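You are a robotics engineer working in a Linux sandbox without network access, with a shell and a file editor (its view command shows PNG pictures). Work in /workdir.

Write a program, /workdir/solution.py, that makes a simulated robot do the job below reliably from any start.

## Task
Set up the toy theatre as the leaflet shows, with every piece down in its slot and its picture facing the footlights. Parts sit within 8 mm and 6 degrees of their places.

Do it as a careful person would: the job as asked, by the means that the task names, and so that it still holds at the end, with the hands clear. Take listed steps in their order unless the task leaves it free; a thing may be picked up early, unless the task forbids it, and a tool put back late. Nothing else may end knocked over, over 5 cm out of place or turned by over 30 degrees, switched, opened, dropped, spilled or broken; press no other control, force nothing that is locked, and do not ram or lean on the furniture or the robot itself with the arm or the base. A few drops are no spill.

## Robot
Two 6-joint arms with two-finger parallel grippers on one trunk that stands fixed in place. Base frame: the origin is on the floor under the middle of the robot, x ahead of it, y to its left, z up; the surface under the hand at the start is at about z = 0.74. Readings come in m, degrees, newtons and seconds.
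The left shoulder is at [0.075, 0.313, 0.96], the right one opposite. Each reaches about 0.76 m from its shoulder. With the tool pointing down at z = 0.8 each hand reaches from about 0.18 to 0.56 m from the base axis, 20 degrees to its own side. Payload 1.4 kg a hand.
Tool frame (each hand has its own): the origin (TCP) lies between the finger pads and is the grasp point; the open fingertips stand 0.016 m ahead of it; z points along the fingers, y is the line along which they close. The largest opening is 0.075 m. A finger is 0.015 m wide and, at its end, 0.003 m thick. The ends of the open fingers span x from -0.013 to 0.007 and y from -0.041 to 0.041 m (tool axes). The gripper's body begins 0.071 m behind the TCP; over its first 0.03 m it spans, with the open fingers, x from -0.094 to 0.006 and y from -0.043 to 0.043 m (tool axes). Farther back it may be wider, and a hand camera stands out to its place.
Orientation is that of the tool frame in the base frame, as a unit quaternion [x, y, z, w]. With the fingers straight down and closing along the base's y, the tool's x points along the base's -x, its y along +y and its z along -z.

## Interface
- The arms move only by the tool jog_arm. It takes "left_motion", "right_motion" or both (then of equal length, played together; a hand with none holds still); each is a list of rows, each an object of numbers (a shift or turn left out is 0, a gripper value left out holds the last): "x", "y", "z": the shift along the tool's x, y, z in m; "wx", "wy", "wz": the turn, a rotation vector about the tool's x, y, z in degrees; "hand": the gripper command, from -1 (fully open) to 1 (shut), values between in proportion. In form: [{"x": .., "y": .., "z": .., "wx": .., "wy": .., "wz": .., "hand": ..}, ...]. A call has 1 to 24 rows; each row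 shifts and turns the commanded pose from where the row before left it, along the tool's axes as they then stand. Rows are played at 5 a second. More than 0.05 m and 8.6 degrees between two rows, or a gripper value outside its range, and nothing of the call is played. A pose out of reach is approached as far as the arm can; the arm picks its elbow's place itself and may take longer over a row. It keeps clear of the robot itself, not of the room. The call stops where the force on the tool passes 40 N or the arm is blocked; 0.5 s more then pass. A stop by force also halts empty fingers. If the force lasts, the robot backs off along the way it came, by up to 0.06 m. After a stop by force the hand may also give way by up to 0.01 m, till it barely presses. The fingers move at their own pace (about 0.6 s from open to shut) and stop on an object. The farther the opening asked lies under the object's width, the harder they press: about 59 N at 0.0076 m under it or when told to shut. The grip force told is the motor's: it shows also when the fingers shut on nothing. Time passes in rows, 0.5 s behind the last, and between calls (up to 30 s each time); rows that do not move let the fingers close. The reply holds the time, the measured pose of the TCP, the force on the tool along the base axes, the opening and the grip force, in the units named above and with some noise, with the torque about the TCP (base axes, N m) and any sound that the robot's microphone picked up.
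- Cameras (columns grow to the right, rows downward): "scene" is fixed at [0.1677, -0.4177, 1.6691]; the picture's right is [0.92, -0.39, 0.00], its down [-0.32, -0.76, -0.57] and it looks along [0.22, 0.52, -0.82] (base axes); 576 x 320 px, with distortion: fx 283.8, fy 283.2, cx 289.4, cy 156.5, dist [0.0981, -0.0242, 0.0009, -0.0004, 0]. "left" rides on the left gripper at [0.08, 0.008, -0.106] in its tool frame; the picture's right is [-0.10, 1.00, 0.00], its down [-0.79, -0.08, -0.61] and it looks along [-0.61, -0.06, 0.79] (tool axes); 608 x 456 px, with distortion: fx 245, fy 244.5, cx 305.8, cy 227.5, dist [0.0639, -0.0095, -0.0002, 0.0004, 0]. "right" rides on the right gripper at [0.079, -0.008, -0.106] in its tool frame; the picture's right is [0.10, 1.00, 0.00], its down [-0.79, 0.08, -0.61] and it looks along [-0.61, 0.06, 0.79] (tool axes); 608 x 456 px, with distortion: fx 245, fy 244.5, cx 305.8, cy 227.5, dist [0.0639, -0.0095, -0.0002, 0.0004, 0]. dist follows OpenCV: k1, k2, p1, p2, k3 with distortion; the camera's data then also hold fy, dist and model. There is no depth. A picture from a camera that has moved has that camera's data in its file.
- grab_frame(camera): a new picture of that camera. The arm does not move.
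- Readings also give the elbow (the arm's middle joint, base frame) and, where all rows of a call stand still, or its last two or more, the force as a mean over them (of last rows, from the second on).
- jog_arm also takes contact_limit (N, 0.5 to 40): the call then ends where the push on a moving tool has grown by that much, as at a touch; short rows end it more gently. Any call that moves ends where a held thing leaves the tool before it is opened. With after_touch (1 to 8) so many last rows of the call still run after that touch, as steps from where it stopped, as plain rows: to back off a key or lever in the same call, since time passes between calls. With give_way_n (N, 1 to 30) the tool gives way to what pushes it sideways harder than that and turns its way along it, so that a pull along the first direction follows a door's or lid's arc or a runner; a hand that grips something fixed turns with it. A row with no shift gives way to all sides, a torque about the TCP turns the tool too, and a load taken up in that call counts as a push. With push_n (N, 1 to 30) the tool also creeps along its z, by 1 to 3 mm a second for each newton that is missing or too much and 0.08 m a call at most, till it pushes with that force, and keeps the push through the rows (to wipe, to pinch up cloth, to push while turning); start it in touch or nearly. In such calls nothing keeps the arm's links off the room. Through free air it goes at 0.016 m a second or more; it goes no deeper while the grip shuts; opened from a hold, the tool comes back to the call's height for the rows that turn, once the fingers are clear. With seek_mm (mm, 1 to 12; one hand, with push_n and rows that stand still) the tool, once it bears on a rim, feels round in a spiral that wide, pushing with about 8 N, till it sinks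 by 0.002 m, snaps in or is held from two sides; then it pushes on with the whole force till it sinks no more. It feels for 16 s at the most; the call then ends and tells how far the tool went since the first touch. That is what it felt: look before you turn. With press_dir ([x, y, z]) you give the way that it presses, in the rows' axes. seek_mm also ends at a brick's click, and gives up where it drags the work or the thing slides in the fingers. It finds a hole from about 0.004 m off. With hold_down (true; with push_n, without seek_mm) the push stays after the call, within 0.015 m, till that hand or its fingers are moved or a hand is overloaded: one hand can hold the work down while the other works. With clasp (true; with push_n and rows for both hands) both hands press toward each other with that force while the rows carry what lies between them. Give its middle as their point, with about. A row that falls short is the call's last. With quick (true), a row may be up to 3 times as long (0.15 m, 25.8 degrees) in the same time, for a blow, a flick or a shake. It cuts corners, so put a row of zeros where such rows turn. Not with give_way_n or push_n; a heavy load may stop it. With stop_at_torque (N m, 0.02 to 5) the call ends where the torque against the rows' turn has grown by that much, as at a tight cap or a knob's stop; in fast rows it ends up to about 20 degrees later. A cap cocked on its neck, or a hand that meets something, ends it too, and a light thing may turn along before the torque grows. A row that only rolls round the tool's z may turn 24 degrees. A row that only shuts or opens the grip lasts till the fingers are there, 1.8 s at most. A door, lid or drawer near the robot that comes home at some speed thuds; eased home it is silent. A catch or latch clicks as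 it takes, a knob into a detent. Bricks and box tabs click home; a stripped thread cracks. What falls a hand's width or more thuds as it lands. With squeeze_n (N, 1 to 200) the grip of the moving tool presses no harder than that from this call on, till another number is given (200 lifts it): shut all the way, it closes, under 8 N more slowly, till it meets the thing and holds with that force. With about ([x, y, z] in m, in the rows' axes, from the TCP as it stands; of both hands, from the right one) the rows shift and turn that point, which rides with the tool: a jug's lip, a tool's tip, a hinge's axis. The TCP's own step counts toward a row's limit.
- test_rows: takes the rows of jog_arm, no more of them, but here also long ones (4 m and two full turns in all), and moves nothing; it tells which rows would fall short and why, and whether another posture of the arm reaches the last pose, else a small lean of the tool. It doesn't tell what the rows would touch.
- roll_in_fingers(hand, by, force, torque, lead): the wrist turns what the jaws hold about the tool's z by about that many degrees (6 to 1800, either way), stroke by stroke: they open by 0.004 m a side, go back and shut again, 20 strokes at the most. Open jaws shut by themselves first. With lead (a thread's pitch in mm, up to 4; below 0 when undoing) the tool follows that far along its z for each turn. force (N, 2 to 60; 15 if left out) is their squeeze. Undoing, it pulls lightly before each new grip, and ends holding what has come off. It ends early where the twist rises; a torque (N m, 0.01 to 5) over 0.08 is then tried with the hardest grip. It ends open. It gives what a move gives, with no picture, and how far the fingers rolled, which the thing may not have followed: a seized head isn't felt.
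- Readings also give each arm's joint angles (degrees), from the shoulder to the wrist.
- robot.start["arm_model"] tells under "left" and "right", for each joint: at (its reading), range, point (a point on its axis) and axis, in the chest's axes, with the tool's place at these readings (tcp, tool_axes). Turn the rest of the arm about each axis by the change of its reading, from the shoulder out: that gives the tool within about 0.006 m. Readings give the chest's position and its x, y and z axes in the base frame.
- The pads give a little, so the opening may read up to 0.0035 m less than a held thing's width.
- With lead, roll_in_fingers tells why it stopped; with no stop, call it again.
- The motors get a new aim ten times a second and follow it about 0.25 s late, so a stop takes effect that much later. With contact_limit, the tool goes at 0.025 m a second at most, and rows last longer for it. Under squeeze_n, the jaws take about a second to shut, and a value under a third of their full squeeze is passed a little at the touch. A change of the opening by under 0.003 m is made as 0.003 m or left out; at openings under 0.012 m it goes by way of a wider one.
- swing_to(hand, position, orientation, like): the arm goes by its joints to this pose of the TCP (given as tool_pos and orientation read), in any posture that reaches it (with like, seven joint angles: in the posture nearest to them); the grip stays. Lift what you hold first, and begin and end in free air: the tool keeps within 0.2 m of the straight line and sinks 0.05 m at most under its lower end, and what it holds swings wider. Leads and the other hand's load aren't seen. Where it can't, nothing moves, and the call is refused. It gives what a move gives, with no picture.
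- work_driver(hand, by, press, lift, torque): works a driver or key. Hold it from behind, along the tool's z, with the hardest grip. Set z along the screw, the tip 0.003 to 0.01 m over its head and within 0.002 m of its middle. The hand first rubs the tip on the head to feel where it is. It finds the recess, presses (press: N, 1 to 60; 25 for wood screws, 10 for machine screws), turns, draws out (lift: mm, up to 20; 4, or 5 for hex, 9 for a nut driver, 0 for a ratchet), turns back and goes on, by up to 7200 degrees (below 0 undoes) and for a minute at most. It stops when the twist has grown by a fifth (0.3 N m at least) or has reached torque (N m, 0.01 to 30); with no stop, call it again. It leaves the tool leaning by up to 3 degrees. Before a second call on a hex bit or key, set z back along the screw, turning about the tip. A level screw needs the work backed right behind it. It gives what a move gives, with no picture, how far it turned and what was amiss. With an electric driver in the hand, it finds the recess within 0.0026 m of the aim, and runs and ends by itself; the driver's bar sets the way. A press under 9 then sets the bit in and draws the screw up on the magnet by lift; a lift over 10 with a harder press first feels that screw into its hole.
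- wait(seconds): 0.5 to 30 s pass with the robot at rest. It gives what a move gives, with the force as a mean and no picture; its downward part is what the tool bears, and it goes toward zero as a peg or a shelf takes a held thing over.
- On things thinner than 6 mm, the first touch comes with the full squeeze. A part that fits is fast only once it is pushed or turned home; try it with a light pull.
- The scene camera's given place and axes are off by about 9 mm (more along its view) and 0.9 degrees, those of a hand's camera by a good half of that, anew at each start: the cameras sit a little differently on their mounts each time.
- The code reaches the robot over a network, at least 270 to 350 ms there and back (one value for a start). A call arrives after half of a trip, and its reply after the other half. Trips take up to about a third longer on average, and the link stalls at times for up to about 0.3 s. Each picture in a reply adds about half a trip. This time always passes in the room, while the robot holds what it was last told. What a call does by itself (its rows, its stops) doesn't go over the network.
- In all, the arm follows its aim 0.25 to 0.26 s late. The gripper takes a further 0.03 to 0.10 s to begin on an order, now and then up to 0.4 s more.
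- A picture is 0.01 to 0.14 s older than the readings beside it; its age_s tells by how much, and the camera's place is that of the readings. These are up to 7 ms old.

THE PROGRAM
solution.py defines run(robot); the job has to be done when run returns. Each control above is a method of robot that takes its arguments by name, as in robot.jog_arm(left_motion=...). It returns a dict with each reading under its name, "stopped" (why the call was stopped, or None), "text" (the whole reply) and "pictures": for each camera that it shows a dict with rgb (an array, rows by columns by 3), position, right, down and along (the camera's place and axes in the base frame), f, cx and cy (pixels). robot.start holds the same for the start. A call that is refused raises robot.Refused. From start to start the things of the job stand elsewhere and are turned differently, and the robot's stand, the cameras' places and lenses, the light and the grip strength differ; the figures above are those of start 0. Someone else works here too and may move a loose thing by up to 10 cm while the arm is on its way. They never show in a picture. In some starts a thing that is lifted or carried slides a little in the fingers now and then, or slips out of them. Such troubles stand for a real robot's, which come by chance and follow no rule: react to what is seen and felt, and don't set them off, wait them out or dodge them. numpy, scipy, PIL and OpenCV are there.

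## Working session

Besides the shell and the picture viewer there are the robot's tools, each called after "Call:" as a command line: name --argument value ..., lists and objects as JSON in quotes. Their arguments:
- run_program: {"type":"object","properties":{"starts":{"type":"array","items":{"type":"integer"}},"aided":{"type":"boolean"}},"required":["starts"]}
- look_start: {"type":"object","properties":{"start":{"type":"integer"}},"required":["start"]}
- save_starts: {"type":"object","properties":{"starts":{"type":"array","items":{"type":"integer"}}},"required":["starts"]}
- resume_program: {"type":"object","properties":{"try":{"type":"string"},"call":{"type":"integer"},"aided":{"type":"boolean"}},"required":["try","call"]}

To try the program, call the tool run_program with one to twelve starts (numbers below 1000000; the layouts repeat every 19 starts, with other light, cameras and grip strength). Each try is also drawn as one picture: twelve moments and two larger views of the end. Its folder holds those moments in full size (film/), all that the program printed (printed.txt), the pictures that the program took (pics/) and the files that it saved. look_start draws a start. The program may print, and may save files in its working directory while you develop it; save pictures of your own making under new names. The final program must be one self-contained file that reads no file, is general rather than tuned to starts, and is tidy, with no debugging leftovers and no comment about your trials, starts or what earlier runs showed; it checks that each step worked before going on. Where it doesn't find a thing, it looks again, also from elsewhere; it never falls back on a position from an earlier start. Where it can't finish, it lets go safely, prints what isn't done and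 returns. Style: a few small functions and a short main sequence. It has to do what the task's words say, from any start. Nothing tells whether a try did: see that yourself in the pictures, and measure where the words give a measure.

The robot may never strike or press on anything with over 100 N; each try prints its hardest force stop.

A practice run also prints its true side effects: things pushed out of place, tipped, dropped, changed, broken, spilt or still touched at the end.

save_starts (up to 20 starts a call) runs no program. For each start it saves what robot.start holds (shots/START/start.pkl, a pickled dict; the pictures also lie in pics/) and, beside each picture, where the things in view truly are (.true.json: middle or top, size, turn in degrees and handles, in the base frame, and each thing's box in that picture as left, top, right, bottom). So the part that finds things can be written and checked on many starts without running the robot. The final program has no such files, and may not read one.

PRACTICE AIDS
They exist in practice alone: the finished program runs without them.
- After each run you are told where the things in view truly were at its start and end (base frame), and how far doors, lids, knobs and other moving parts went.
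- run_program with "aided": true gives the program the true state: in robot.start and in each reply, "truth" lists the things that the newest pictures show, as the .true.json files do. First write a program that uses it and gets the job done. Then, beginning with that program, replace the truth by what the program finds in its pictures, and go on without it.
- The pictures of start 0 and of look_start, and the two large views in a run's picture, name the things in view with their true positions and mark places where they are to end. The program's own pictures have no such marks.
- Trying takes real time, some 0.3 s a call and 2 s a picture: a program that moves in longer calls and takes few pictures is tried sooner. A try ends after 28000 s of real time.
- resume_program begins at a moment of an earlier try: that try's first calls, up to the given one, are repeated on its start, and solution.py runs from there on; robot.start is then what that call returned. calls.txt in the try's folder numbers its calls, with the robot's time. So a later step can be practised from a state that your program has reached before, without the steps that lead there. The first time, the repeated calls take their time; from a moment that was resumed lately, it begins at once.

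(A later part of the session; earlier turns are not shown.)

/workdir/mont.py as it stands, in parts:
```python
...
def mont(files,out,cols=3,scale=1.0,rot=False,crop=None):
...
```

View /workdir/tmp/a.png

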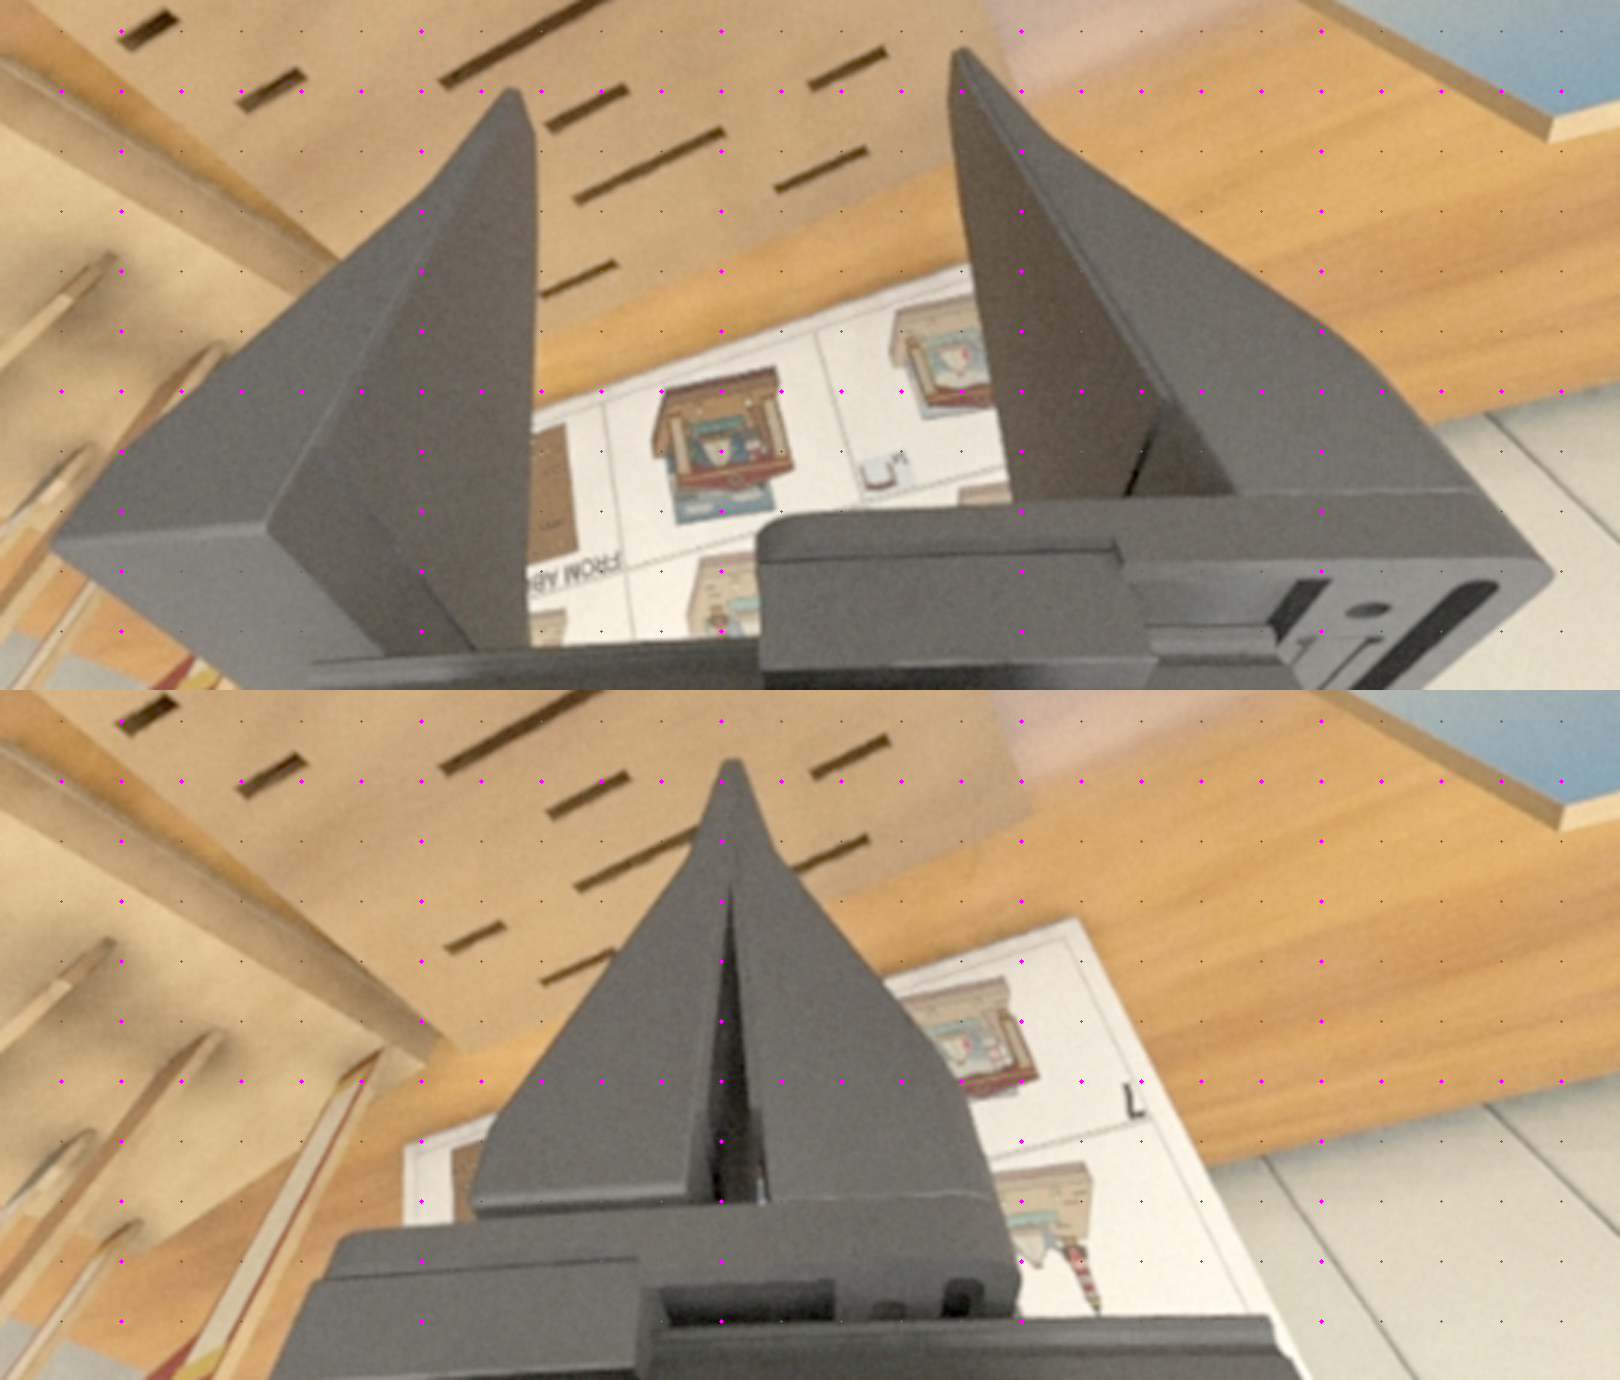

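```bash
cd /workdir && ls -la && cat base.py && cat reach.py
```

```text
total 88
drwxr-xr-x  7 agent agent 4096 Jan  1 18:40 .
drwxr-xr-x 22 root  root  4096 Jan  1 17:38 ..
-rw-r--r--  1 agent agent  624 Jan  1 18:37 an3.py
-rw-r--r--  1 agent agent 1103 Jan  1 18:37 an4.py
-rw-r--r--  1 agent agent 3935 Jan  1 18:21 ba_stage.py
-rw-r--r--  1 agent agent 2632 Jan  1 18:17 base.py
-rw-r--r--  1 agent agent 1656 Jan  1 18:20 camlib.py
-rw-r--r--  1 agent agent 1597 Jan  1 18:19 explore1.py
-rw-r--r--  1 agent agent 2227 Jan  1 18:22 explore2.py
-rw-r--r--  1 agent agent 1256 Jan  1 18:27 explore3.py
-rw-r--r--  1 agent agent  626 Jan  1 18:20 mont.py
-rw-r--r--  1 agent agent 1608 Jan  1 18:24 outl.py
drwxr-xr-x  2 agent agent 4096 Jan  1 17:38 pics
-rw-r--r--  1 agent agent 6027 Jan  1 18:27 reach.py
drwxr-xr-x  8 agent agent 4096 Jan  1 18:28 runs
drwxr-xr-x 21 agent agent 4096 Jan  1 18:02 shots
-rw-r--r--  1 agent agent 3888 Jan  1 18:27 solution.py
drwxr-xr-x  3 agent agent 4096 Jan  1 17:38 start0
-rw-r--r--  1 agent agent  391 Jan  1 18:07 summ.py
drwxr-xr-x  2 agent agent 4096 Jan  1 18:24 tmp
import numpy as np, cv2, pickle, time
from scipy.spatial.transform import Rotation as Rot

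def pose_of(r, side):
    T=np.eye(4); T[:3,:3]=Rot.from_quat(r[side+'_orientation']).as_matrix(); T[:3,3]=r[side+'_tool_pos']; return T
def down(pos, yaw=0., tilt=0.):
    T=np.eye(4); T[:3,3]=pos
    T[:3,:3]=Rot.from_euler('ZY',[yaw,180-tilt],degrees=True).as_matrix(); return T
def rows_between(A,B,step=0.04,turn=7.5):
    d=B[:3,3]-A[:3,3]; w=Rot.from_matrix(A[:3,:3].T@B[:3,:3]).as_rotvec()
    n=max(1,int(np.ceil(max(np.linalg.norm(d)/step,np.degrees(np.linalg.norm(w))/turn))))
    out=[]
    for i in range(n):
        R=A[:3,:3]@Rot.from_rotvec(w*i/n).as_matrix()
        s=R.T@d/n; t=np.degrees(w)/n
        out.append(dict(zip(['x','y','z','wx','wy','wz'],map(float,[*s,*t]))))
    return out
def show(r,side,T=None):
    P=pose_of(r,side)
    e='' if T is None else f' err {np.round((P[:3,3]-T[:3,3])*1000,1)} {np.round(np.degrees(Rot.from_matrix(P[:3,:3]@T[:3,:3].T).as_rotvec()),2)}'
    print(r['time_s'],side,r[side+'_tool_pos'],r[side+'_joint angles'],r[side+'_force'],r[side+'_finger_gap'],r['stopped'],list(r['pictures']),e)

class Kin:
    def __init__(s, start, side):
        m=start['arm_model'][side]; k=[0,1,3,4,5,6]
        s.at=np.array(m['at'])[k]; s.lim=np.array(m['range'])[k]
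        s.pt=np.array(m['point'])[k]; s.ax=np.array(m['axis'])[k]; s.ax/=np.linalg.norm(s.ax,axis=1)[:,None]
        s.T0=np.eye(4); s.T0[:3,:3]=Rot.from_matrix(np.array(m['tool_axes']).T).as_matrix(); s.T0[:3,3]=m['tcp']
        s.C=np.eye(4); s.C[:3,:3]=Rot.from_matrix(np.array(start['chest axes']).T).as_matrix(); s.C[:3,3]=start['chest position']
    def fk(s,q,jac=False):
        T=s.C.copy(); A=[];P=[]
        for a,p,d in zip(s.ax,s.pt,np.radians(np.array(q)-s.at)):
            A.append(T[:3,:3]@a); P.append(T[:3,:3]@p+T[:3,3])
            E=np.eye(4); E[:3,:3]=cv2.Rodrigues(a*d)[0]; E[:3,3]=p-E[:3,:3]@p; T=T@E
        T=T@s.T0
        if not jac: return T
        A=np.array(A);P=np.array(P)
        return T,np.r_[np.cross(A,T[:3,3]-P).T,A.T],P
    def ik(s,T,q=None):
        q=np.array([0,10,90,60,90,0.]) if q is None else np.array(q,float)
        for _ in range(40):
            F,J,_p=s.fk(q,True)
            e=np.r_[T[:3,3]-F[:3,3],cv2.Rodrigues(T[:3,:3]@F[:3,:3].T)[0].ravel()]
            if np.abs(e).max()<1e-5: break
            d=np.degrees(np.linalg.solve(J.T@J+1e-5*np.eye(6),J.T@e))
            q+=d*min(1,25/np.abs(d).max())
        else: return q,-99.
        return q,float(np.minimum(q-s.lim[:,0],s.lim[:,1]-q).min())
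def joints(r,side): return np.array(r[side+'_joint angles'])[[0,1,3,4,5,6]]
import numpy as np, cv2, json, pickle
from camlib import frame
def mirror(h): return h+[(-x,z) for x,z in h[::-1] if x]
def wave(n,w,h): return [(w,0)]+[(w-2*w*i/(4*n),h-8.5*abs(np.sin(np.pi*i/4))) for i in range(4*n+1)]+[(-w,0)]
OUT={'teal':wave(5,66,29),'blue':wave(4,58,50),
'ship':mirror([(33,0),(45,30),(35,30),(24,72),(9,87),(9,98)]),
'castle':mirror([(27,0),(26,25),(19.5,30),(19.5,108),(23.5,113),(23.5,130),(13,130),(13,124),(5.5,124),(5.5,130)]),
'lighthouse':mirror([(27,0),(24,22),(16,29.5),(12,104),(13.5,104),(13.5,108),(9,108),(9,122),(0,136)]),
'tree':mirror([(26,0),(24,16),(7.5,17.5),(7,36),(24.5,46),(28,75),(25,105),(17,130),(0,146)]),
'cliff':[(27,0),(22,25),(14,50),(14,80),(7,108),(10,128),(-1,139),(-27,142),(-27,0)],
'sky':mirror([(115,0),(115,160)]),
'arch':mirror([(0,134),(46,140),(99,119),(99,0),(135,0),(135,171),(0,194)])}
SEAT={'teal':(0,-8),'blue':(0,60),'ship':(5,26),'castle':(88,60),'lighthouse':(-88,60),'tree':(100,-36),'cliff':(-100,-36),'sky':(0,96),'arch':(0,-72)}
SDF={}
for n,o in OUT.items():
    m=np.zeros((500,600),np.uint8); cv2.fillPoly(m,[np.round(np.array(o)+[300,150]).astype(np.int32)],1)
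    SDF[n]=(cv2.distanceTransform(1-m,cv2.DIST_L2,5)-cv2.distanceTransform(m,cv2.DIST_L2,5))/1000
def sdf2(n,x,z): return SDF[n][np.clip(z*1000+150.5,0,499).astype(int),np.clip(x*1000+300.5,0,599).astype(int)]
def dist_piece(n,F,P):
    L=(P-F[:3,3])@F[:3,:3]; return np.hypot(np.maximum(sdf2(n,L[...,0],L[...,2]),0),np.maximum(abs(L[...,1])-.0025,0))
def dist_box(F,h,P):
    L=(P-F[:3,3])@F[:3,:3]; return np.linalg.norm(np.maximum(np.stack([abs(L[...,0])-h[0],abs(L[...,1])-h[1],L[...,2]],-1),0),axis=-1)
def ik(side,T):
    sg=1 if side=='left' else -1
    x,y,z=T[...,:3,0],T[...,:3,1],T[...,:3,2]
    W=T[...,:3,3]-0.1662*z-0.0444*x-[0.06,0.3*sg,0.96]
    a=np.arctan2(W[...,1],W[...,0]); r=np.stack([np.cos(a),np.sin(a),0*a],-1); l=np.stack([-np.sin(a),np.cos(a),0*a],-1)
    th=np.arctan2((z*r).sum(-1),z[...,2])%(2*np.pi)
    q5=np.arccos(np.clip(-(z*l).sum(-1)*sg,-1,1))
    d=r*np.sin(th)[...,None]+np.cos(th)[...,None]*[0,0,1]; e=np.cross(d,l)
    u=np.hypot(W[...,0],W[...,1])-0.02-0.074*np.sin(th); v=W[...,2]-0.074*np.cos(th)
    D=np.hypot(u,v); c=(D*D-.264**2-.2522**2)/(2*.264*.2522); b=np.arccos(np.clip(c,-1,1))
    q2=np.arctan2(u,v)-np.arctan2(.2522*np.sin(b),.264+.2522*np.cos(b)); q3=b+np.radians(13.76)
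    q6=np.arctan2((y*e).sum(-1),-(x*e).sum(-1))*-sg
    q=np.degrees(np.stack([-sg*a,q2,q3,th-q2-q3,q5,q6],-1))
    m=np.minimum(q-[-148,-88,28,-88,2,-118],[173,118,175,88,178,118]-q).min(-1)
    o=np.array([0.06,0.3*sg,0.96]); Wc=W+o; J4=Wc-0.074*d; J3=o+r*(0.02+.264*np.sin(q2))[...,None]+(.264*np.cos(q2))[...,None]*[0,0,1]
    arm=np.stack([Wc+.06*e,Wc+.08*e,J4,J4*.8+J3*.2,J4*.6+J3*.4,J4*.4+J3*.6,J4*.2+J3*.8,J3],-2)
    return q,m,arm
ARM_R=np.array([.035,.035,.04,.035,.035,.035,.035,.045])
def hand(gap):
    S=[]
    for s in (-1,1):
        for z,xs,r in ((.008,[-.003],.004),(-.005,[0,-.01],.005),(-.02,[-.002,-.014,-.024],.007),(-.038,[-.004,-.02,-.036],.010),(-.056,[-.008,-.03,-.052,-.078],.014)):
            S+=[(x,s*(gap/2+r),z,r) for x in xs]
    S+=[(x,y,-.086,.017) for x in (-.009,-.032,-.056,-.079) for y in (-.03,0,.03)]
    S+=[(-.044,0,z,.033) for z in (-.11,-.14,-.17)]+[(x,0,-.122,.009) for x in (0,.02,.04,.06)]+[(.092,0,-.12,.02)]
    return np.array(S)
def body(side,T,gap):
    q,m,arm=ik(side,T); H=hand(gap)
    P=np.einsum('nij,kj->nki',T[:,:3,:3],H[:,:3])+T[:,None,:3,3]
    return q,m,np.concatenate([P,arm],1),np.r_[H[:,3],ARM_R]
def grasps(n):
    G=[];I=[]
    xs,zs=np.meshgrid(np.arange(-.128,.129,.004 if n not in('sky','arch') else .008),np.arange(.008,.19,.004)); ok=(sdf2(n,xs,zs)<-.006)&(sdf2(n,xs,zs)>-.022)
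    H=hand(0); far=H[:,2]<-.05
    for phi in range(-110,111,10):
        for flip in (1,-1):
            z=np.array([np.sin(np.radians(phi)),0,-np.cos(np.radians(phi))]); y=np.array([0,flip,0.]); R=np.c_[np.cross(y,z),y,z]
            p=np.c_[xs[ok],0*xs[ok],zs[ok]]; P=p[:,None]+H[:,:3]@R.T
            far=(H[:,2]<-.07); good=((sdf2(n,P[...,0],P[...,2])-H[:,3])[:,far].min(1)>.004)&((P[...,2]-H[:,3]).min(1)>.002)
            for a in p[good]:
                T=np.eye(4);T[:3,:3]=R;T[:3,3]=a;G.append(T);I.append((phi,flip,a[0],a[2]))
    return np.array(G),np.array(I)
def world(s):
    t=json.load(open(f'shots/{s}/pics/000_scene.true.json'))['things']
    B=[];Pc={}
    for x in t:
        n=x['name']; 
        if n=='theatre stage': S=frame(*x['centre'][:2],.788,x['yaw']); B.append((S,(.14,.1175)))
        elif 'holder' in n: B.append((frame(*x['centre'][:2],.772,x['yaw']),(.1375,.11)))
        elif n=='theatre arch': Pc['arch']=frame(*x['centre'][:2],.772,x['yaw'])
        elif n.split()[0] in OUT: Pc[n.split()[0]]=frame(*x['centre'][:2],.772,x['yaw'])
    B.append((frame(0,0,.74,0),(2,2))); B.append((frame(-.03,0,.86,0),(.17,.4)))
    return S,B,Pc
def feas(side,n,F,G,B,Pc,lift=.032):
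    ok=np.ones(len(G),bool); cl=np.full(len(G),1.)
    for dz in (0,lift):
        T=F@G; T[:,2,3]+=dz; ok&=ik(side,T)[1]>3
    i=np.where(ok)[0]
    for dz in (0,lift):
        T=F@G[i]; T[:,2,3]+=dz; q,m,P,R=body(side,T,.02)
        D=[dist_box(f,h,P) for f,h in B]+[dist_piece(k,f,P) for k,f in Pc.items() if k!=n]
        cl[i]=np.minimum(cl[i],(np.min(D,0)-R).min(1))
    return ok&(cl>.004)
if __name__=='__main__':
    GR={n:grasps(n) for n in OUT}; print({n:len(g[0]) for n,g in GR.items()})
    for s in range(19):
        S,B,Pc=world(s); line=f'{s:2d} {S[0,3]:.2f},{S[1,3]:5.2f},{np.degrees(np.arctan2(S[1,0],S[0,0])):4.0f} '
        for n in OUT:
            G,I=GR[n]; Fs=S@frame(*np.array(SEAT[n])/1000,0,0); res='';w=''
            for side in ('left','right'):
                a=feas(side,n,Pc[n],G,B,Pc); b=feas(side,n,Fs,G,B,Pc)
                if (a&b).any(): res+=f'{side[0].upper()}{abs(I[a&b,0]).min():.0f}'
                w+=(side[0]+'p' if a.any() else '')+(side[0]+'s' if b.any() else '')
            line+=f'{n[:3]}:{res or "["+w+"]":9s}'; Pc[n]=Fs
        print(line)
```

```bash
cd /workdir && cat camlib.py mont.py && cat explore3.py && ls runs/* | head -80
```

```text
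import numpy as np, cv2, json, pickle
from PIL import Image
def load_pic(path):
    d=json.load(open(path.replace('.png','.json')))
    d={k:(np.array(v) if isinstance(v,list) else v) for k,v in d.items()}
    d['rgb']=np.array(Image.open(path).convert('RGB'))
    return d
def K(p): return np.array([[p['f'],0,p['cx']],[0,p['fy'],p['cy']],[0,0,1.]])
def camT(p):
    T=np.eye(4); R=np.c_[p['right'],p['down'],p['along']]
    u,s,v=np.linalg.svd(R); T[:3,:3]=u@v; T[:3,3]=p['position']; return T
def rays(p,uv,T=None):
    T=camT(p) if T is None else T
    n=cv2.undistortPoints(np.array(uv,float).reshape(-1,1,2),K(p),np.array(p['dist'],float)).reshape(-1,2)
    return np.c_[n,np.ones(len(n))]@T[:3,:3].T
def onplane(p,uv,z,T=None):
    T=camT(p) if T is None else T
    r=rays(p,uv,T); t=(z-T[2,3])/r[:,2]; return T[:3,3]+r*t[:,None]
def proj(p,X,T=None):
    T=camT(p) if T is None else T
    c=(np.array(X,float).reshape(-1,3)-T[:3,3])@T[:3,:3]
    x,y=c[:,0]/c[:,2],c[:,1]/c[:,2]; r2=x*x+y*y; k1,k2,p1,p2,k3=p['dist']
    g=1+k1*r2+k2*r2*r2
    return np.c_[p['f']*(x*g+2*p1*x*y+p2*(r2+2*x*x))+p['cx'],p['fy']*(y*g+p1*(r2+2*y*y)+2*p2*x*y)+p['cy']]
def frame(x,y,z,yaw):
    T=np.eye(4); c,s=np.cos(np.radians(yaw)),np.sin(np.radians(yaw)); T[:2,:2]=[[c,-s],[s,c]]; T[:3,3]=x,y,z; return T
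def rectify(p,F,xr,yr,res=0.0005,T=None,plane='xy',off=0.):
    u,v=np.meshgrid(np.arange(xr[0],xr[1],res),np.arange(yr[1],yr[0],-res))
    L=np.stack([u,v,0*u+off] if plane=='xy' else [u,0*u+off,v],-1).reshape(-1,3)
    uv=proj(p,L@F[:3,:3].T+F[:3,3],T).reshape(*u.shape,2).astype(np.float32)
    return cv2.remap(p['rgb'],uv[...,0],uv[...,1],cv2.INTER_CUBIC)
import sys,glob
from PIL import Image,ImageDraw
def mont(files,out,cols=3,scale=1.0,rot=False,crop=None):
    ims=[Image.open(f).convert('RGB') for f in files]
    if crop: ims=[m.crop(crop) for m in ims]
    w=int(max(m.width for m in ims)*scale);h=int(max(m.height for m in ims)*scale)
    W=Image.new('RGB',(w*cols,h*((len(ims)+cols-1)//cols)))
    for i,(m,f) in enumerate(zip(ims,files)):
        if rot: m=m.rotate(180)
        m=m.resize((int(m.width*scale),int(m.height*scale)),Image.BICUBIC); ImageDraw.Draw(m).text((3,3),f.split('/')[-1],fill=(255,0,255))
        W.paste(m,((i%cols)*w,(i//cols)*h))
    W.save(out)
def run(robot):
    log=[]; s='left'; k=Kin(robot.start,s)
    st={'q':joints(robot.start,s).astype(float)}
    def go(q,tag,pic=False,n=1,**kw):
        q0=st['q']; q=np.array(q,float); n=max(n,int(np.ceil(np.abs(q-q0).max()/4)))
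        Ts=[k.fk(q0+(q-q0)*i/n) for i in range(n+1)]
        rows=[x for a,b in zip(Ts,Ts[1:]) for x in rows_between(a,b)]
        for i in range(0,len(rows),24): r=robot.jog_arm(**{s+'_motion':rows[i:i+24]},**kw)
        st['q']=q; r['cmd']=q; r['tag']=tag
        if pic: r['pictures']=robot.grab_frame(camera=s)['pictures']
        log.append(r); return r
    go(k.ik(down([0.33,0.2,1.0],-30,0))[0],'a')
    q0=k.ik(down([0.34,0.02,0.9],-80,0))[0]
    go(q0,'a',True)
    for j in range(6):
        e=np.eye(6)[j]
        for d in (-4,0,0.2,0.4,0.1,-0.3,-0.7,-1.1,-1.5,-2,-3,4,0): go(q0+e*d,f'j{j}',d==0)
    log.append(dict(robot.wait(seconds=3),tag='wait',cmd=q0))
    for d in (-3,-2,-1,0,1,2): go(q0+d,'slow',False,8)
    go(q0,'back')
    go(k.ik(down([0.34,0.02,0.82],-80,0))[0],'low',True)
    for z in np.arange(0.81,0.765,-0.005): go(k.ik(down([0.34,0.02,z],-80,0))[0],'press',z<0.77)
    for z in np.arange(0.78,0.83,0.01): go(k.ik(down([0.34,0.02,z],-80,0))[0],'lift')
    pickle.dump(log,open('log.pkl','wb'))
runs/002_start6:
pics

runs/003_start9:
calls.txt
film
film.png
log.pkl
pics
printed.txt
solution.py

runs/004_start13:
calls.txt
film
film.png
log.pkl
pics
printed.txt
solution.py

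runs/005_start13:
calls.txt
film
film.png
log.pkl
pics
printed.txt
solution.py

runs/006_start13:
calls.txt
film
film.png
log.pkl
pics
printed.txt
solution.py

runs/006_start32:
calls.txt
film
film.png
log.pkl
pics
printed.txt
solution.py
```

View /workdir/start0/pics/000_scene.png

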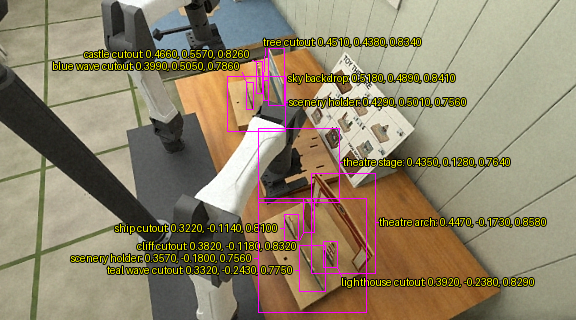

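```bash
cd /workdir && ls runs/004_start13/pics runs/005_start13/pics | head -150; python3 -c "
from mont import mont
import glob
f=sorted(glob.glob('runs/005_start13/pics/*.png'))
print(len(f))
mont(f[:12],'tmp/m.png',cols=3,scale=0.9)
"; cat shots/11/pics/000_scene.true.json | head -c 3500
```

```text
runs/004_start13/pics:
000_left.json
000_left.png
000_right.json
000_right.png
000_scene.json
000_scene.png
002_left.json
002_left.png
004_left.json
004_left.png
007_left.json
007_left.png
009_left.json
009_left.png
011_left.json
011_left.png
014_left.json
014_left.png
016_left.json
016_left.png
018_left.json
018_left.png
021_right.json
021_right.png
023_right.json
023_right.png
026_right.json
026_right.png
028_right.json
028_right.png
030_right.json
030_right.png
033_right.json
033_right.png
035_right.json
035_right.png
037_right.json
037_right.png
040_right.json
040_right.png
042_right.json
042_right.png
044_right.json
044_right.png
047_right.json
047_right.png
049_right.json
049_right.png
051_right.json
051_right.png
054_right.json
054_right.png

runs/005_start13/pics:
000_left.json
000_left.png
000_right.json
000_right.png
000_scene.json
000_scene.png
002_left.json
002_left.png
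004_left.json
004_left.png
007_left.json
007_left.png
009_left.json
009_left.png
011_left.json
011_left.png
014_left.json
014_left.png
016_left.json
016_left.png
018_right.json
018_right.png
021_right.json
021_right.png
023_right.json
023_right.png
025_right.json
025_right.png
028_right.json
028_right.png
030_right.json
030_right.png
032_right.json
032_right.png
035_right.json
035_right.png
037_right.json
037_right.png
040_right.json
040_right.png
042_right.json
042_right.png
046_right.json
046_right.png
047_left.json
047_left.png
048_scene.json
048_scene.png
050_right.json
050_right.png
051_left.json
051_left.png
052_scene.json
052_scene.png
054_right.json
054_right.png
055_left.json
055_left.png
056_scene.json
056_scene.png
058_right.json
058_right.png
059_left.json
059_left.png
060_scene.json
060_scene.png
062_right.json
062_right.png
063_left.json
063_left.png
064_scene.json
064_scene.png
068_right.json
068_right.png
069_left.json
069_left.png
070_scene.json
070_scene.png
39
{"time_s": 0.0, "things": [{"name": "theatre stage", "centre": [0.464, -0.001, 0.764], "size": [0.28, 0.235, 0.048], "yaw": 6.0, "tilt": 0, "foot_top_z": [0.74, 0.788], "box": [290, 120, 363, 193]}, {"name": "blue wave cutout", "centre": [0.301, 0.298, 0.786], "size": [0.116, 0.005, 0.072], "yaw": -80.0, "tilt": 0, "foot_top_z": [0.75, 0.822], "box": [239, 81, 255, 109]}, {"name": "ship cutout", "centre": [0.332, -0.266, 0.81], "size": [0.09, 0.005, 0.12], "yaw": -74.0, "tilt": 0, "foot_top_z": [0.75, 0.87], "box": [295, 213, 314, 237]}, {"name": "teal wave cutout", "centre": [0.368, -0.39, 0.775], "size": [0.132, 0.005, 0.051], "yaw": -74.0, "tilt": 0, "foot_top_z": [0.75, 0.801], "box": [315, 241, 346, 283]}, {"name": "lighthouse cutout", "centre": [0.425, -0.374, 0.829], "size": [0.054, 0.005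, 0.158], "yaw": -74.0, "tilt": 0, "foot_top_z": [0.75, 0.908], "box": [339, 237, 355, 259]}, {"name": "castle cutout", "centre": [0.35, 0.368, 0.826], "size": [0.054, 0.005, 0.152], "yaw": -80.0, "tilt": 0, "foot_top_z": [0.75, 0.902], "box": [248, 56, 258, 88]}, {"name": "tree cutout", "centre": [0.371, 0.25, 0.834], "size": [0.056, 0.005, 0.168], "yaw": -80.0, "tilt": 0, "foot_top_z": [0.75, 0.918], "box": [263, 78, 272, 108]}, {"name": "cliff cutout", "centre": [0.392, -0.258, 0.832], "size": [0.054, 0.005, 0.164], "yaw": -74.0, "tilt": 0, "foot_top_z": [0.75, 0.914], "box": [315, 197, 327, 227]}, {"name": "sky backdrop", "centre": [0.419, 0.319, 0.841], "size": [0.23, 0.005, 0.182], "yaw": -80.0, "tilt": 0, "foot_top_z": [0.75, 0.932], "box": [259, 46, 289, 104]}, {"name": "theatre arch", "centre": [0.466, -0.299, 0.858], "size": [0.27, 0.005, 0.216], "yaw": -74.0, "tilt": 0, "foot_top_z": [0.75, 0.966], "box": [320, 169, 393, 260]}, {"name": "brass footlight", "centre": [0.282, 0.519, 0.749], "size": [0.018, 0.018, 0.04], "yaw": 24.0, "tilt": 91, "foot_top_z": [0.736, 0.761], "box": [228, 63, 234, 69]}, {"name": "brass footlight", "centre": [0.572, -0.375, 0.76], "size": [0.018, 0.018, 0.04], "yaw": 68.0, "tilt": 0, "foot_top_z": [0.74, 0.78], "box": [385, 233, 390, 239]}, {"name": "scenery holder", "centre": [0.331, 0.304, 0.756], "size": [0.275, 0.22, 0.032], "yaw": -80.0, "tilt": 0, "foot_top_z": [0.74, 0.772], "box": [216, 66, 285, 135]}, {"name": "scenery holder", "centre": [0.38, -0.324, 0.756], "size": [0.275, 0.22, 0.032], "yaw": -74.0, "tilt": 0, "foot_top_z": [0.74, 0.772], "box": [271, 192, 383, 305]}]}
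```

View /workdir/tmp/m.png

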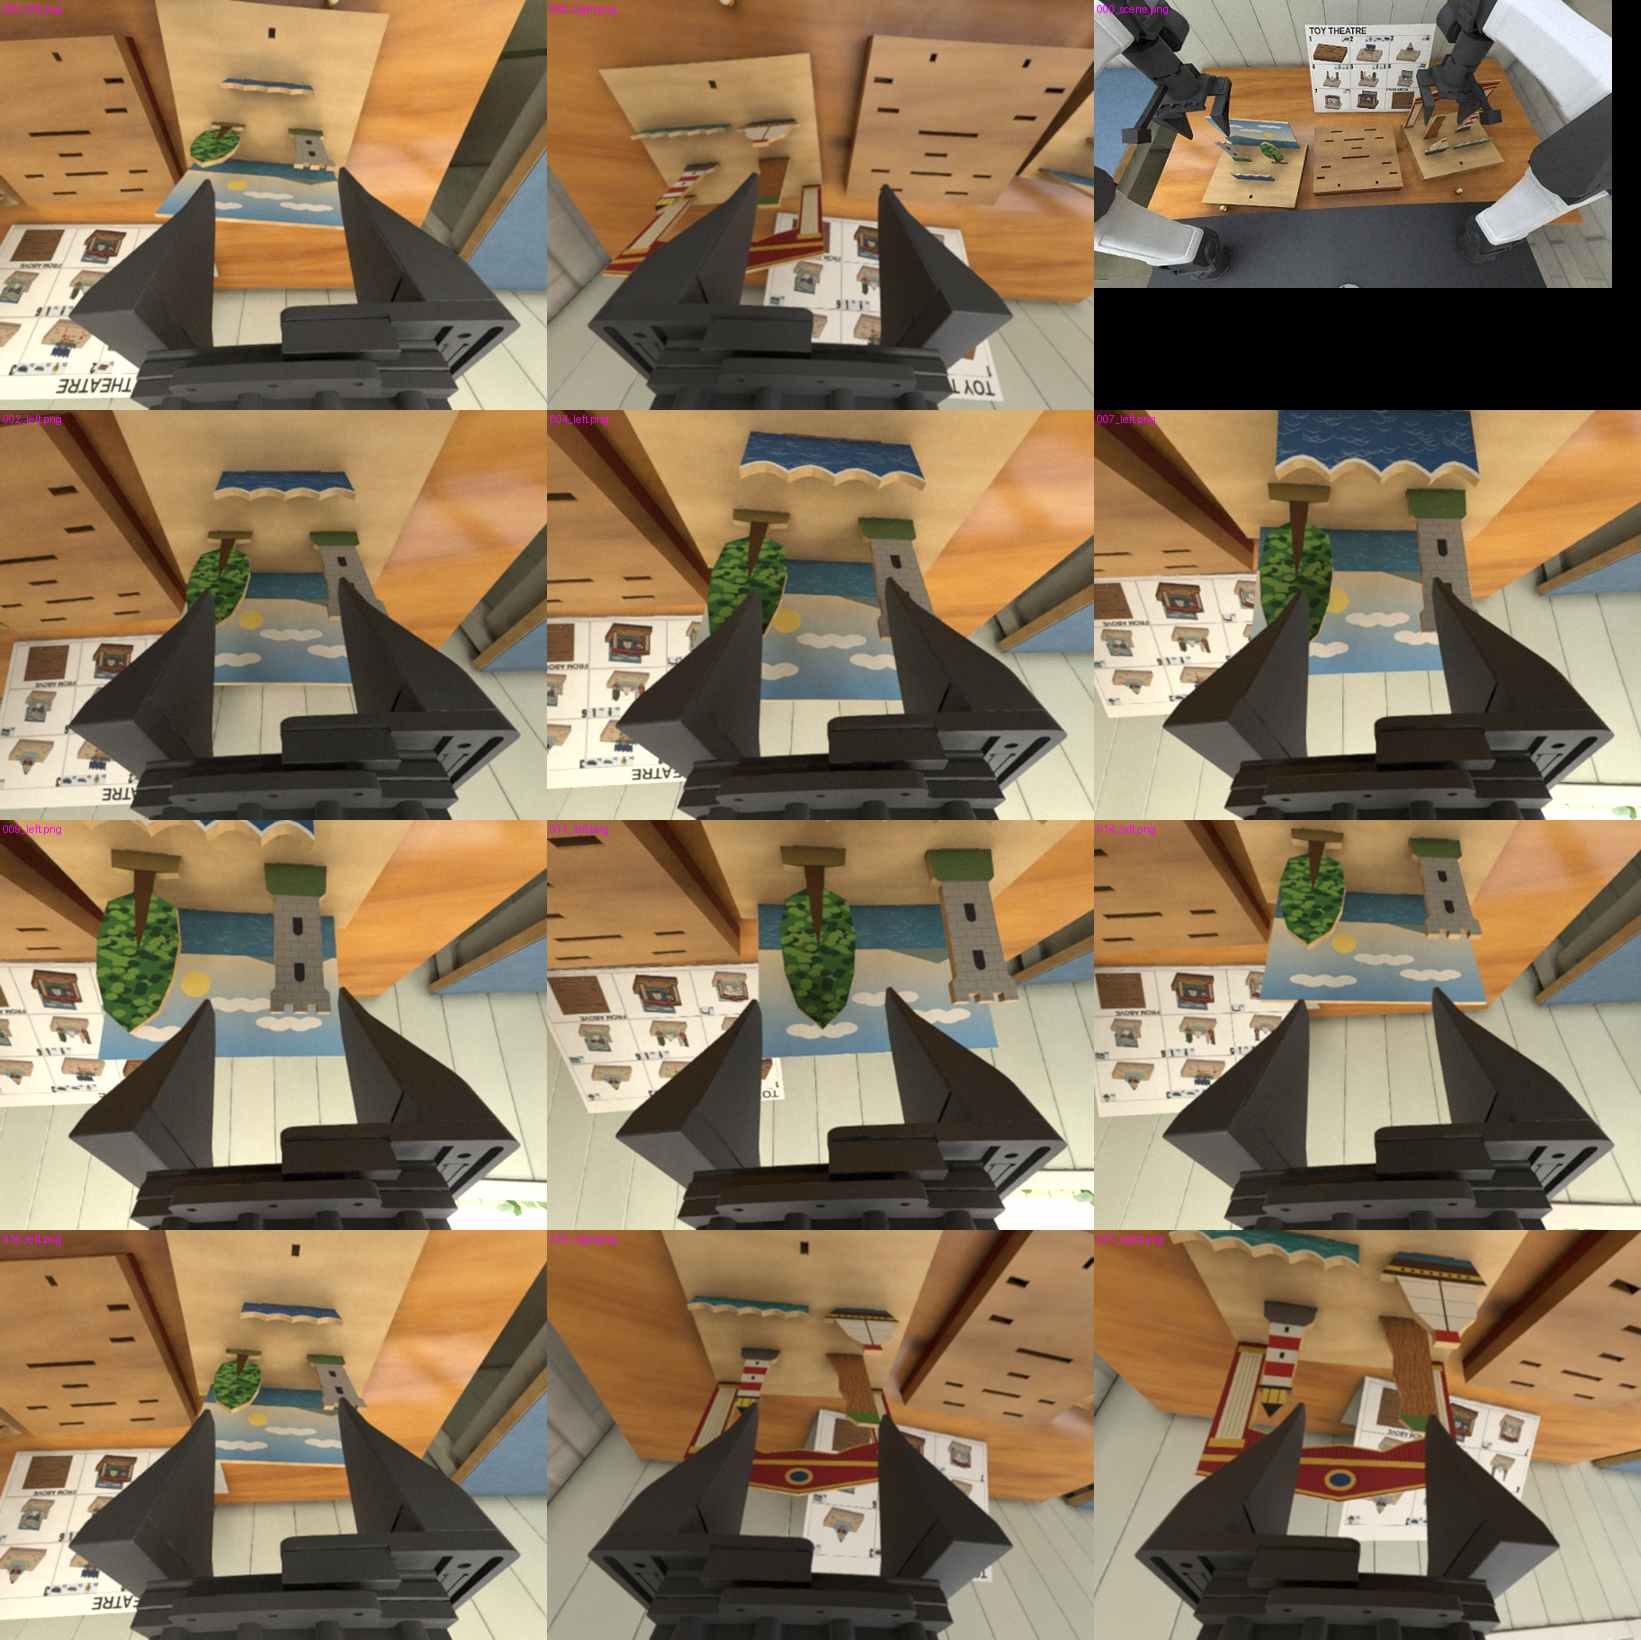

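```bash
cd /workdir && python3 -c "
from mont import mont
mont([f'shots/{s}/pics/000_{c}.png' for s in range(10) for c in ('left','right')],'tmp/m.png',cols=4,scale=0.75,crop=(0,0,608,330))
mont([f'shots/{s}/pics/000_scene.png' for s in range(18)],'tmp/m2.png',cols=3,scale=1.0)
import pickle
for s in range(19):
    r=pickle.load(open(f'shots/{s}/start.pkl','rb')); print(s,r['chest position'],r['chest axes'][0],r['left_tool_pos'],r['right_tool_pos'],r['left_finger_gap'])
print(r.keys()); print(r['pictures']['left'].keys()); print(r['arm_model']['left'])
"
```

```text
0 [-0.0, 0.0001, 0.96] [1.0, 0.0, 0.0] [0.2361, 0.4863, 1.0232] [0.2625, -0.0717, 1.0255] 0.075
1 [0.0002, 0.0001, 0.96] [1.0, 0.0, 0.0] [0.2428, 0.4856, 1.0235] [0.3068, -0.2999, 0.8845] 0.0749
2 [-0.0002, 0.0, 0.96] [1.0, 0.0, 0.0] [0.3062, 0.3002, 1.0264] [0.2053, -0.5158, 1.0263] 0.0749
3 [0.0001, -0.0001, 0.9597] [1.0, 0.0, 0.0] [0.2967, 0.1501, 1.0268] [0.2653, -0.456, 1.0236] 0.075
4 [-0.0001, -0.0002, 0.9601] [1.0, 0.0, 0.0] [0.2716, 0.4473, 1.0214] [0.2493, -0.4742, 1.0247] 0.075
5 [0.0, 0.0001, 0.9601] [1.0, 0.0004, 0.0] [0.3056, 0.3005, 1.0272] [0.2836, -0.1724, 1.0265] 0.075
6 [0.0, -0.0003, 0.9598] [1.0, 0.0004, 0.0] [0.3113, 0.2976, 1.027] [0.3029, -0.2519, 1.0258] 0.075
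7 [-0.0003, 0.0002, 0.9599] [1.0, 0.0, 0.0] [0.3054, 0.3014, 1.0221] [0.3214, -0.2397, 1.0231] 0.0749
8 [-0.0, 0.0, 0.9602] [1.0, 0.0004, 0.0] [0.2955, 0.1535, 1.0266] [0.2831, -0.4349, 1.0279] 0.0749
9 [0.0001, 0.0, 0.9599] [1.0, 0.0004, 0.0] [0.2733, 0.4465, 1.0251] [0.2507, -0.4781, 1.025] 0.0749
10 [-0.0001, 0.0, 0.9599] [1.0, 0.0, 0.0] [0.2475, 0.475, 1.0235] [0.2731, -0.4457, 1.0228] 0.075
11 [-0.0, 0.0001, 0.9601] [1.0, 0.0004, 0.0] [0.3066, 0.2982, 1.0256] [0.2784, -0.1833, 1.0263] 0.075
12 [-0.0, 0.0002, 0.96] [1.0, 0.0, 0.0] [0.302, 0.1485, 1.0262] [0.2615, -0.4625, 1.0232] 0.075
13 [-0.0, 0.0, 0.96] [1.0, 0.0, 0.0] [0.3066, 0.2986, 1.0269] [0.3172, -0.2356, 1.0263] 0.0751
14 [-0.0001, -0.0002, 0.9602] [1.0, 0.0004, 0.0] [0.2718, 0.449, 1.0235] [0.253, -0.4773, 1.0242] 0.075
15 [0.0, -0.0001, 0.9599] [1.0, 0.0004, 0.0] [0.2804, 0.1824, 1.0258] [0.2567, -0.0891, 1.0266] 0.0749
16 [-0.0, 0.0002, 0.9599] [1.0, 0.0004, 0.0] [0.2764, 0.4424, 1.0255] [0.285, -0.1728, 1.026] 0.075
17 [0.0, 0.0002, 0.9599] [1.0, 0.0, 0.0] [0.277, 0.4412, 1.0237] [0.2441, -0.4787, 1.0235] 0.0751
18 [-0.0, 0.0002, 0.9599] [1.0, 0.0004, 0.0] [0.298, 0.1545, 1.0261] [0.2671, -0.4547, 1.0224] 0.075
dict_keys(['stopped', 'text', 'time_s', 'left_tool_pos', 'left_orientation', 'left_force', 'left_moment', 'left_finger_gap', 'left_finger_force', 'left_joint angles', 'left_elbow', 'right_tool_pos', 'right_orientation', 'right_force', 'right_moment', 'right_finger_gap', 'right_finger_force', 'right_joint angles', 'right_elbow', 'chest position', 'chest axes', 'pictures', 'arm_model'])
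dict_keys(['position', 'right', 'down', 'along', 'f', 'cx', 'cy', 'fy', 'dist', 'model', 'age_s', 'rgb'])
{'at': [27.49, 10.52, 0.0, 82.44, 86.66, 90.37, 27.5], 'range': [[-148.0, 173.0], [-88.0, 118.0], [0.0, 0.0], [2.0, 175.0], [-88.0, 88.0], [2.0, 178.0], [-118.0, 118.0]], 'point': [[0.06, 0.3, -0.0409], [0.0777, 0.2907, 0.0], [0.0777, 0.2907, 0.0], [0.1205, 0.2685, 0.2596], [0.3403, 0.1541, 0.3068], [0.3758, 0.1357, 0.2331], [0.341, 0.154, 0.1975]], 'axis': [[0.0, 0.0, -1.0], [0.4616, 0.8871, 0.0], [0.0, 0.0, 0.0], [0.4616, 0.8871, 0.0], [0.4616, 0.8871, 0.0], [0.8871, -0.4615, 0.0066], [-0.0089, -0.0027, 1.0]], 'slides': [False, False, False, False, False, False, False], 'tcp': [0.2982, 0.1544, 0.0662], 'tool_axes': [[-1.0, -0.0002, -0.0089], [-0.0002, 1.0, 0.0027], [0.0089, 0.0027, -1.0]]}
```

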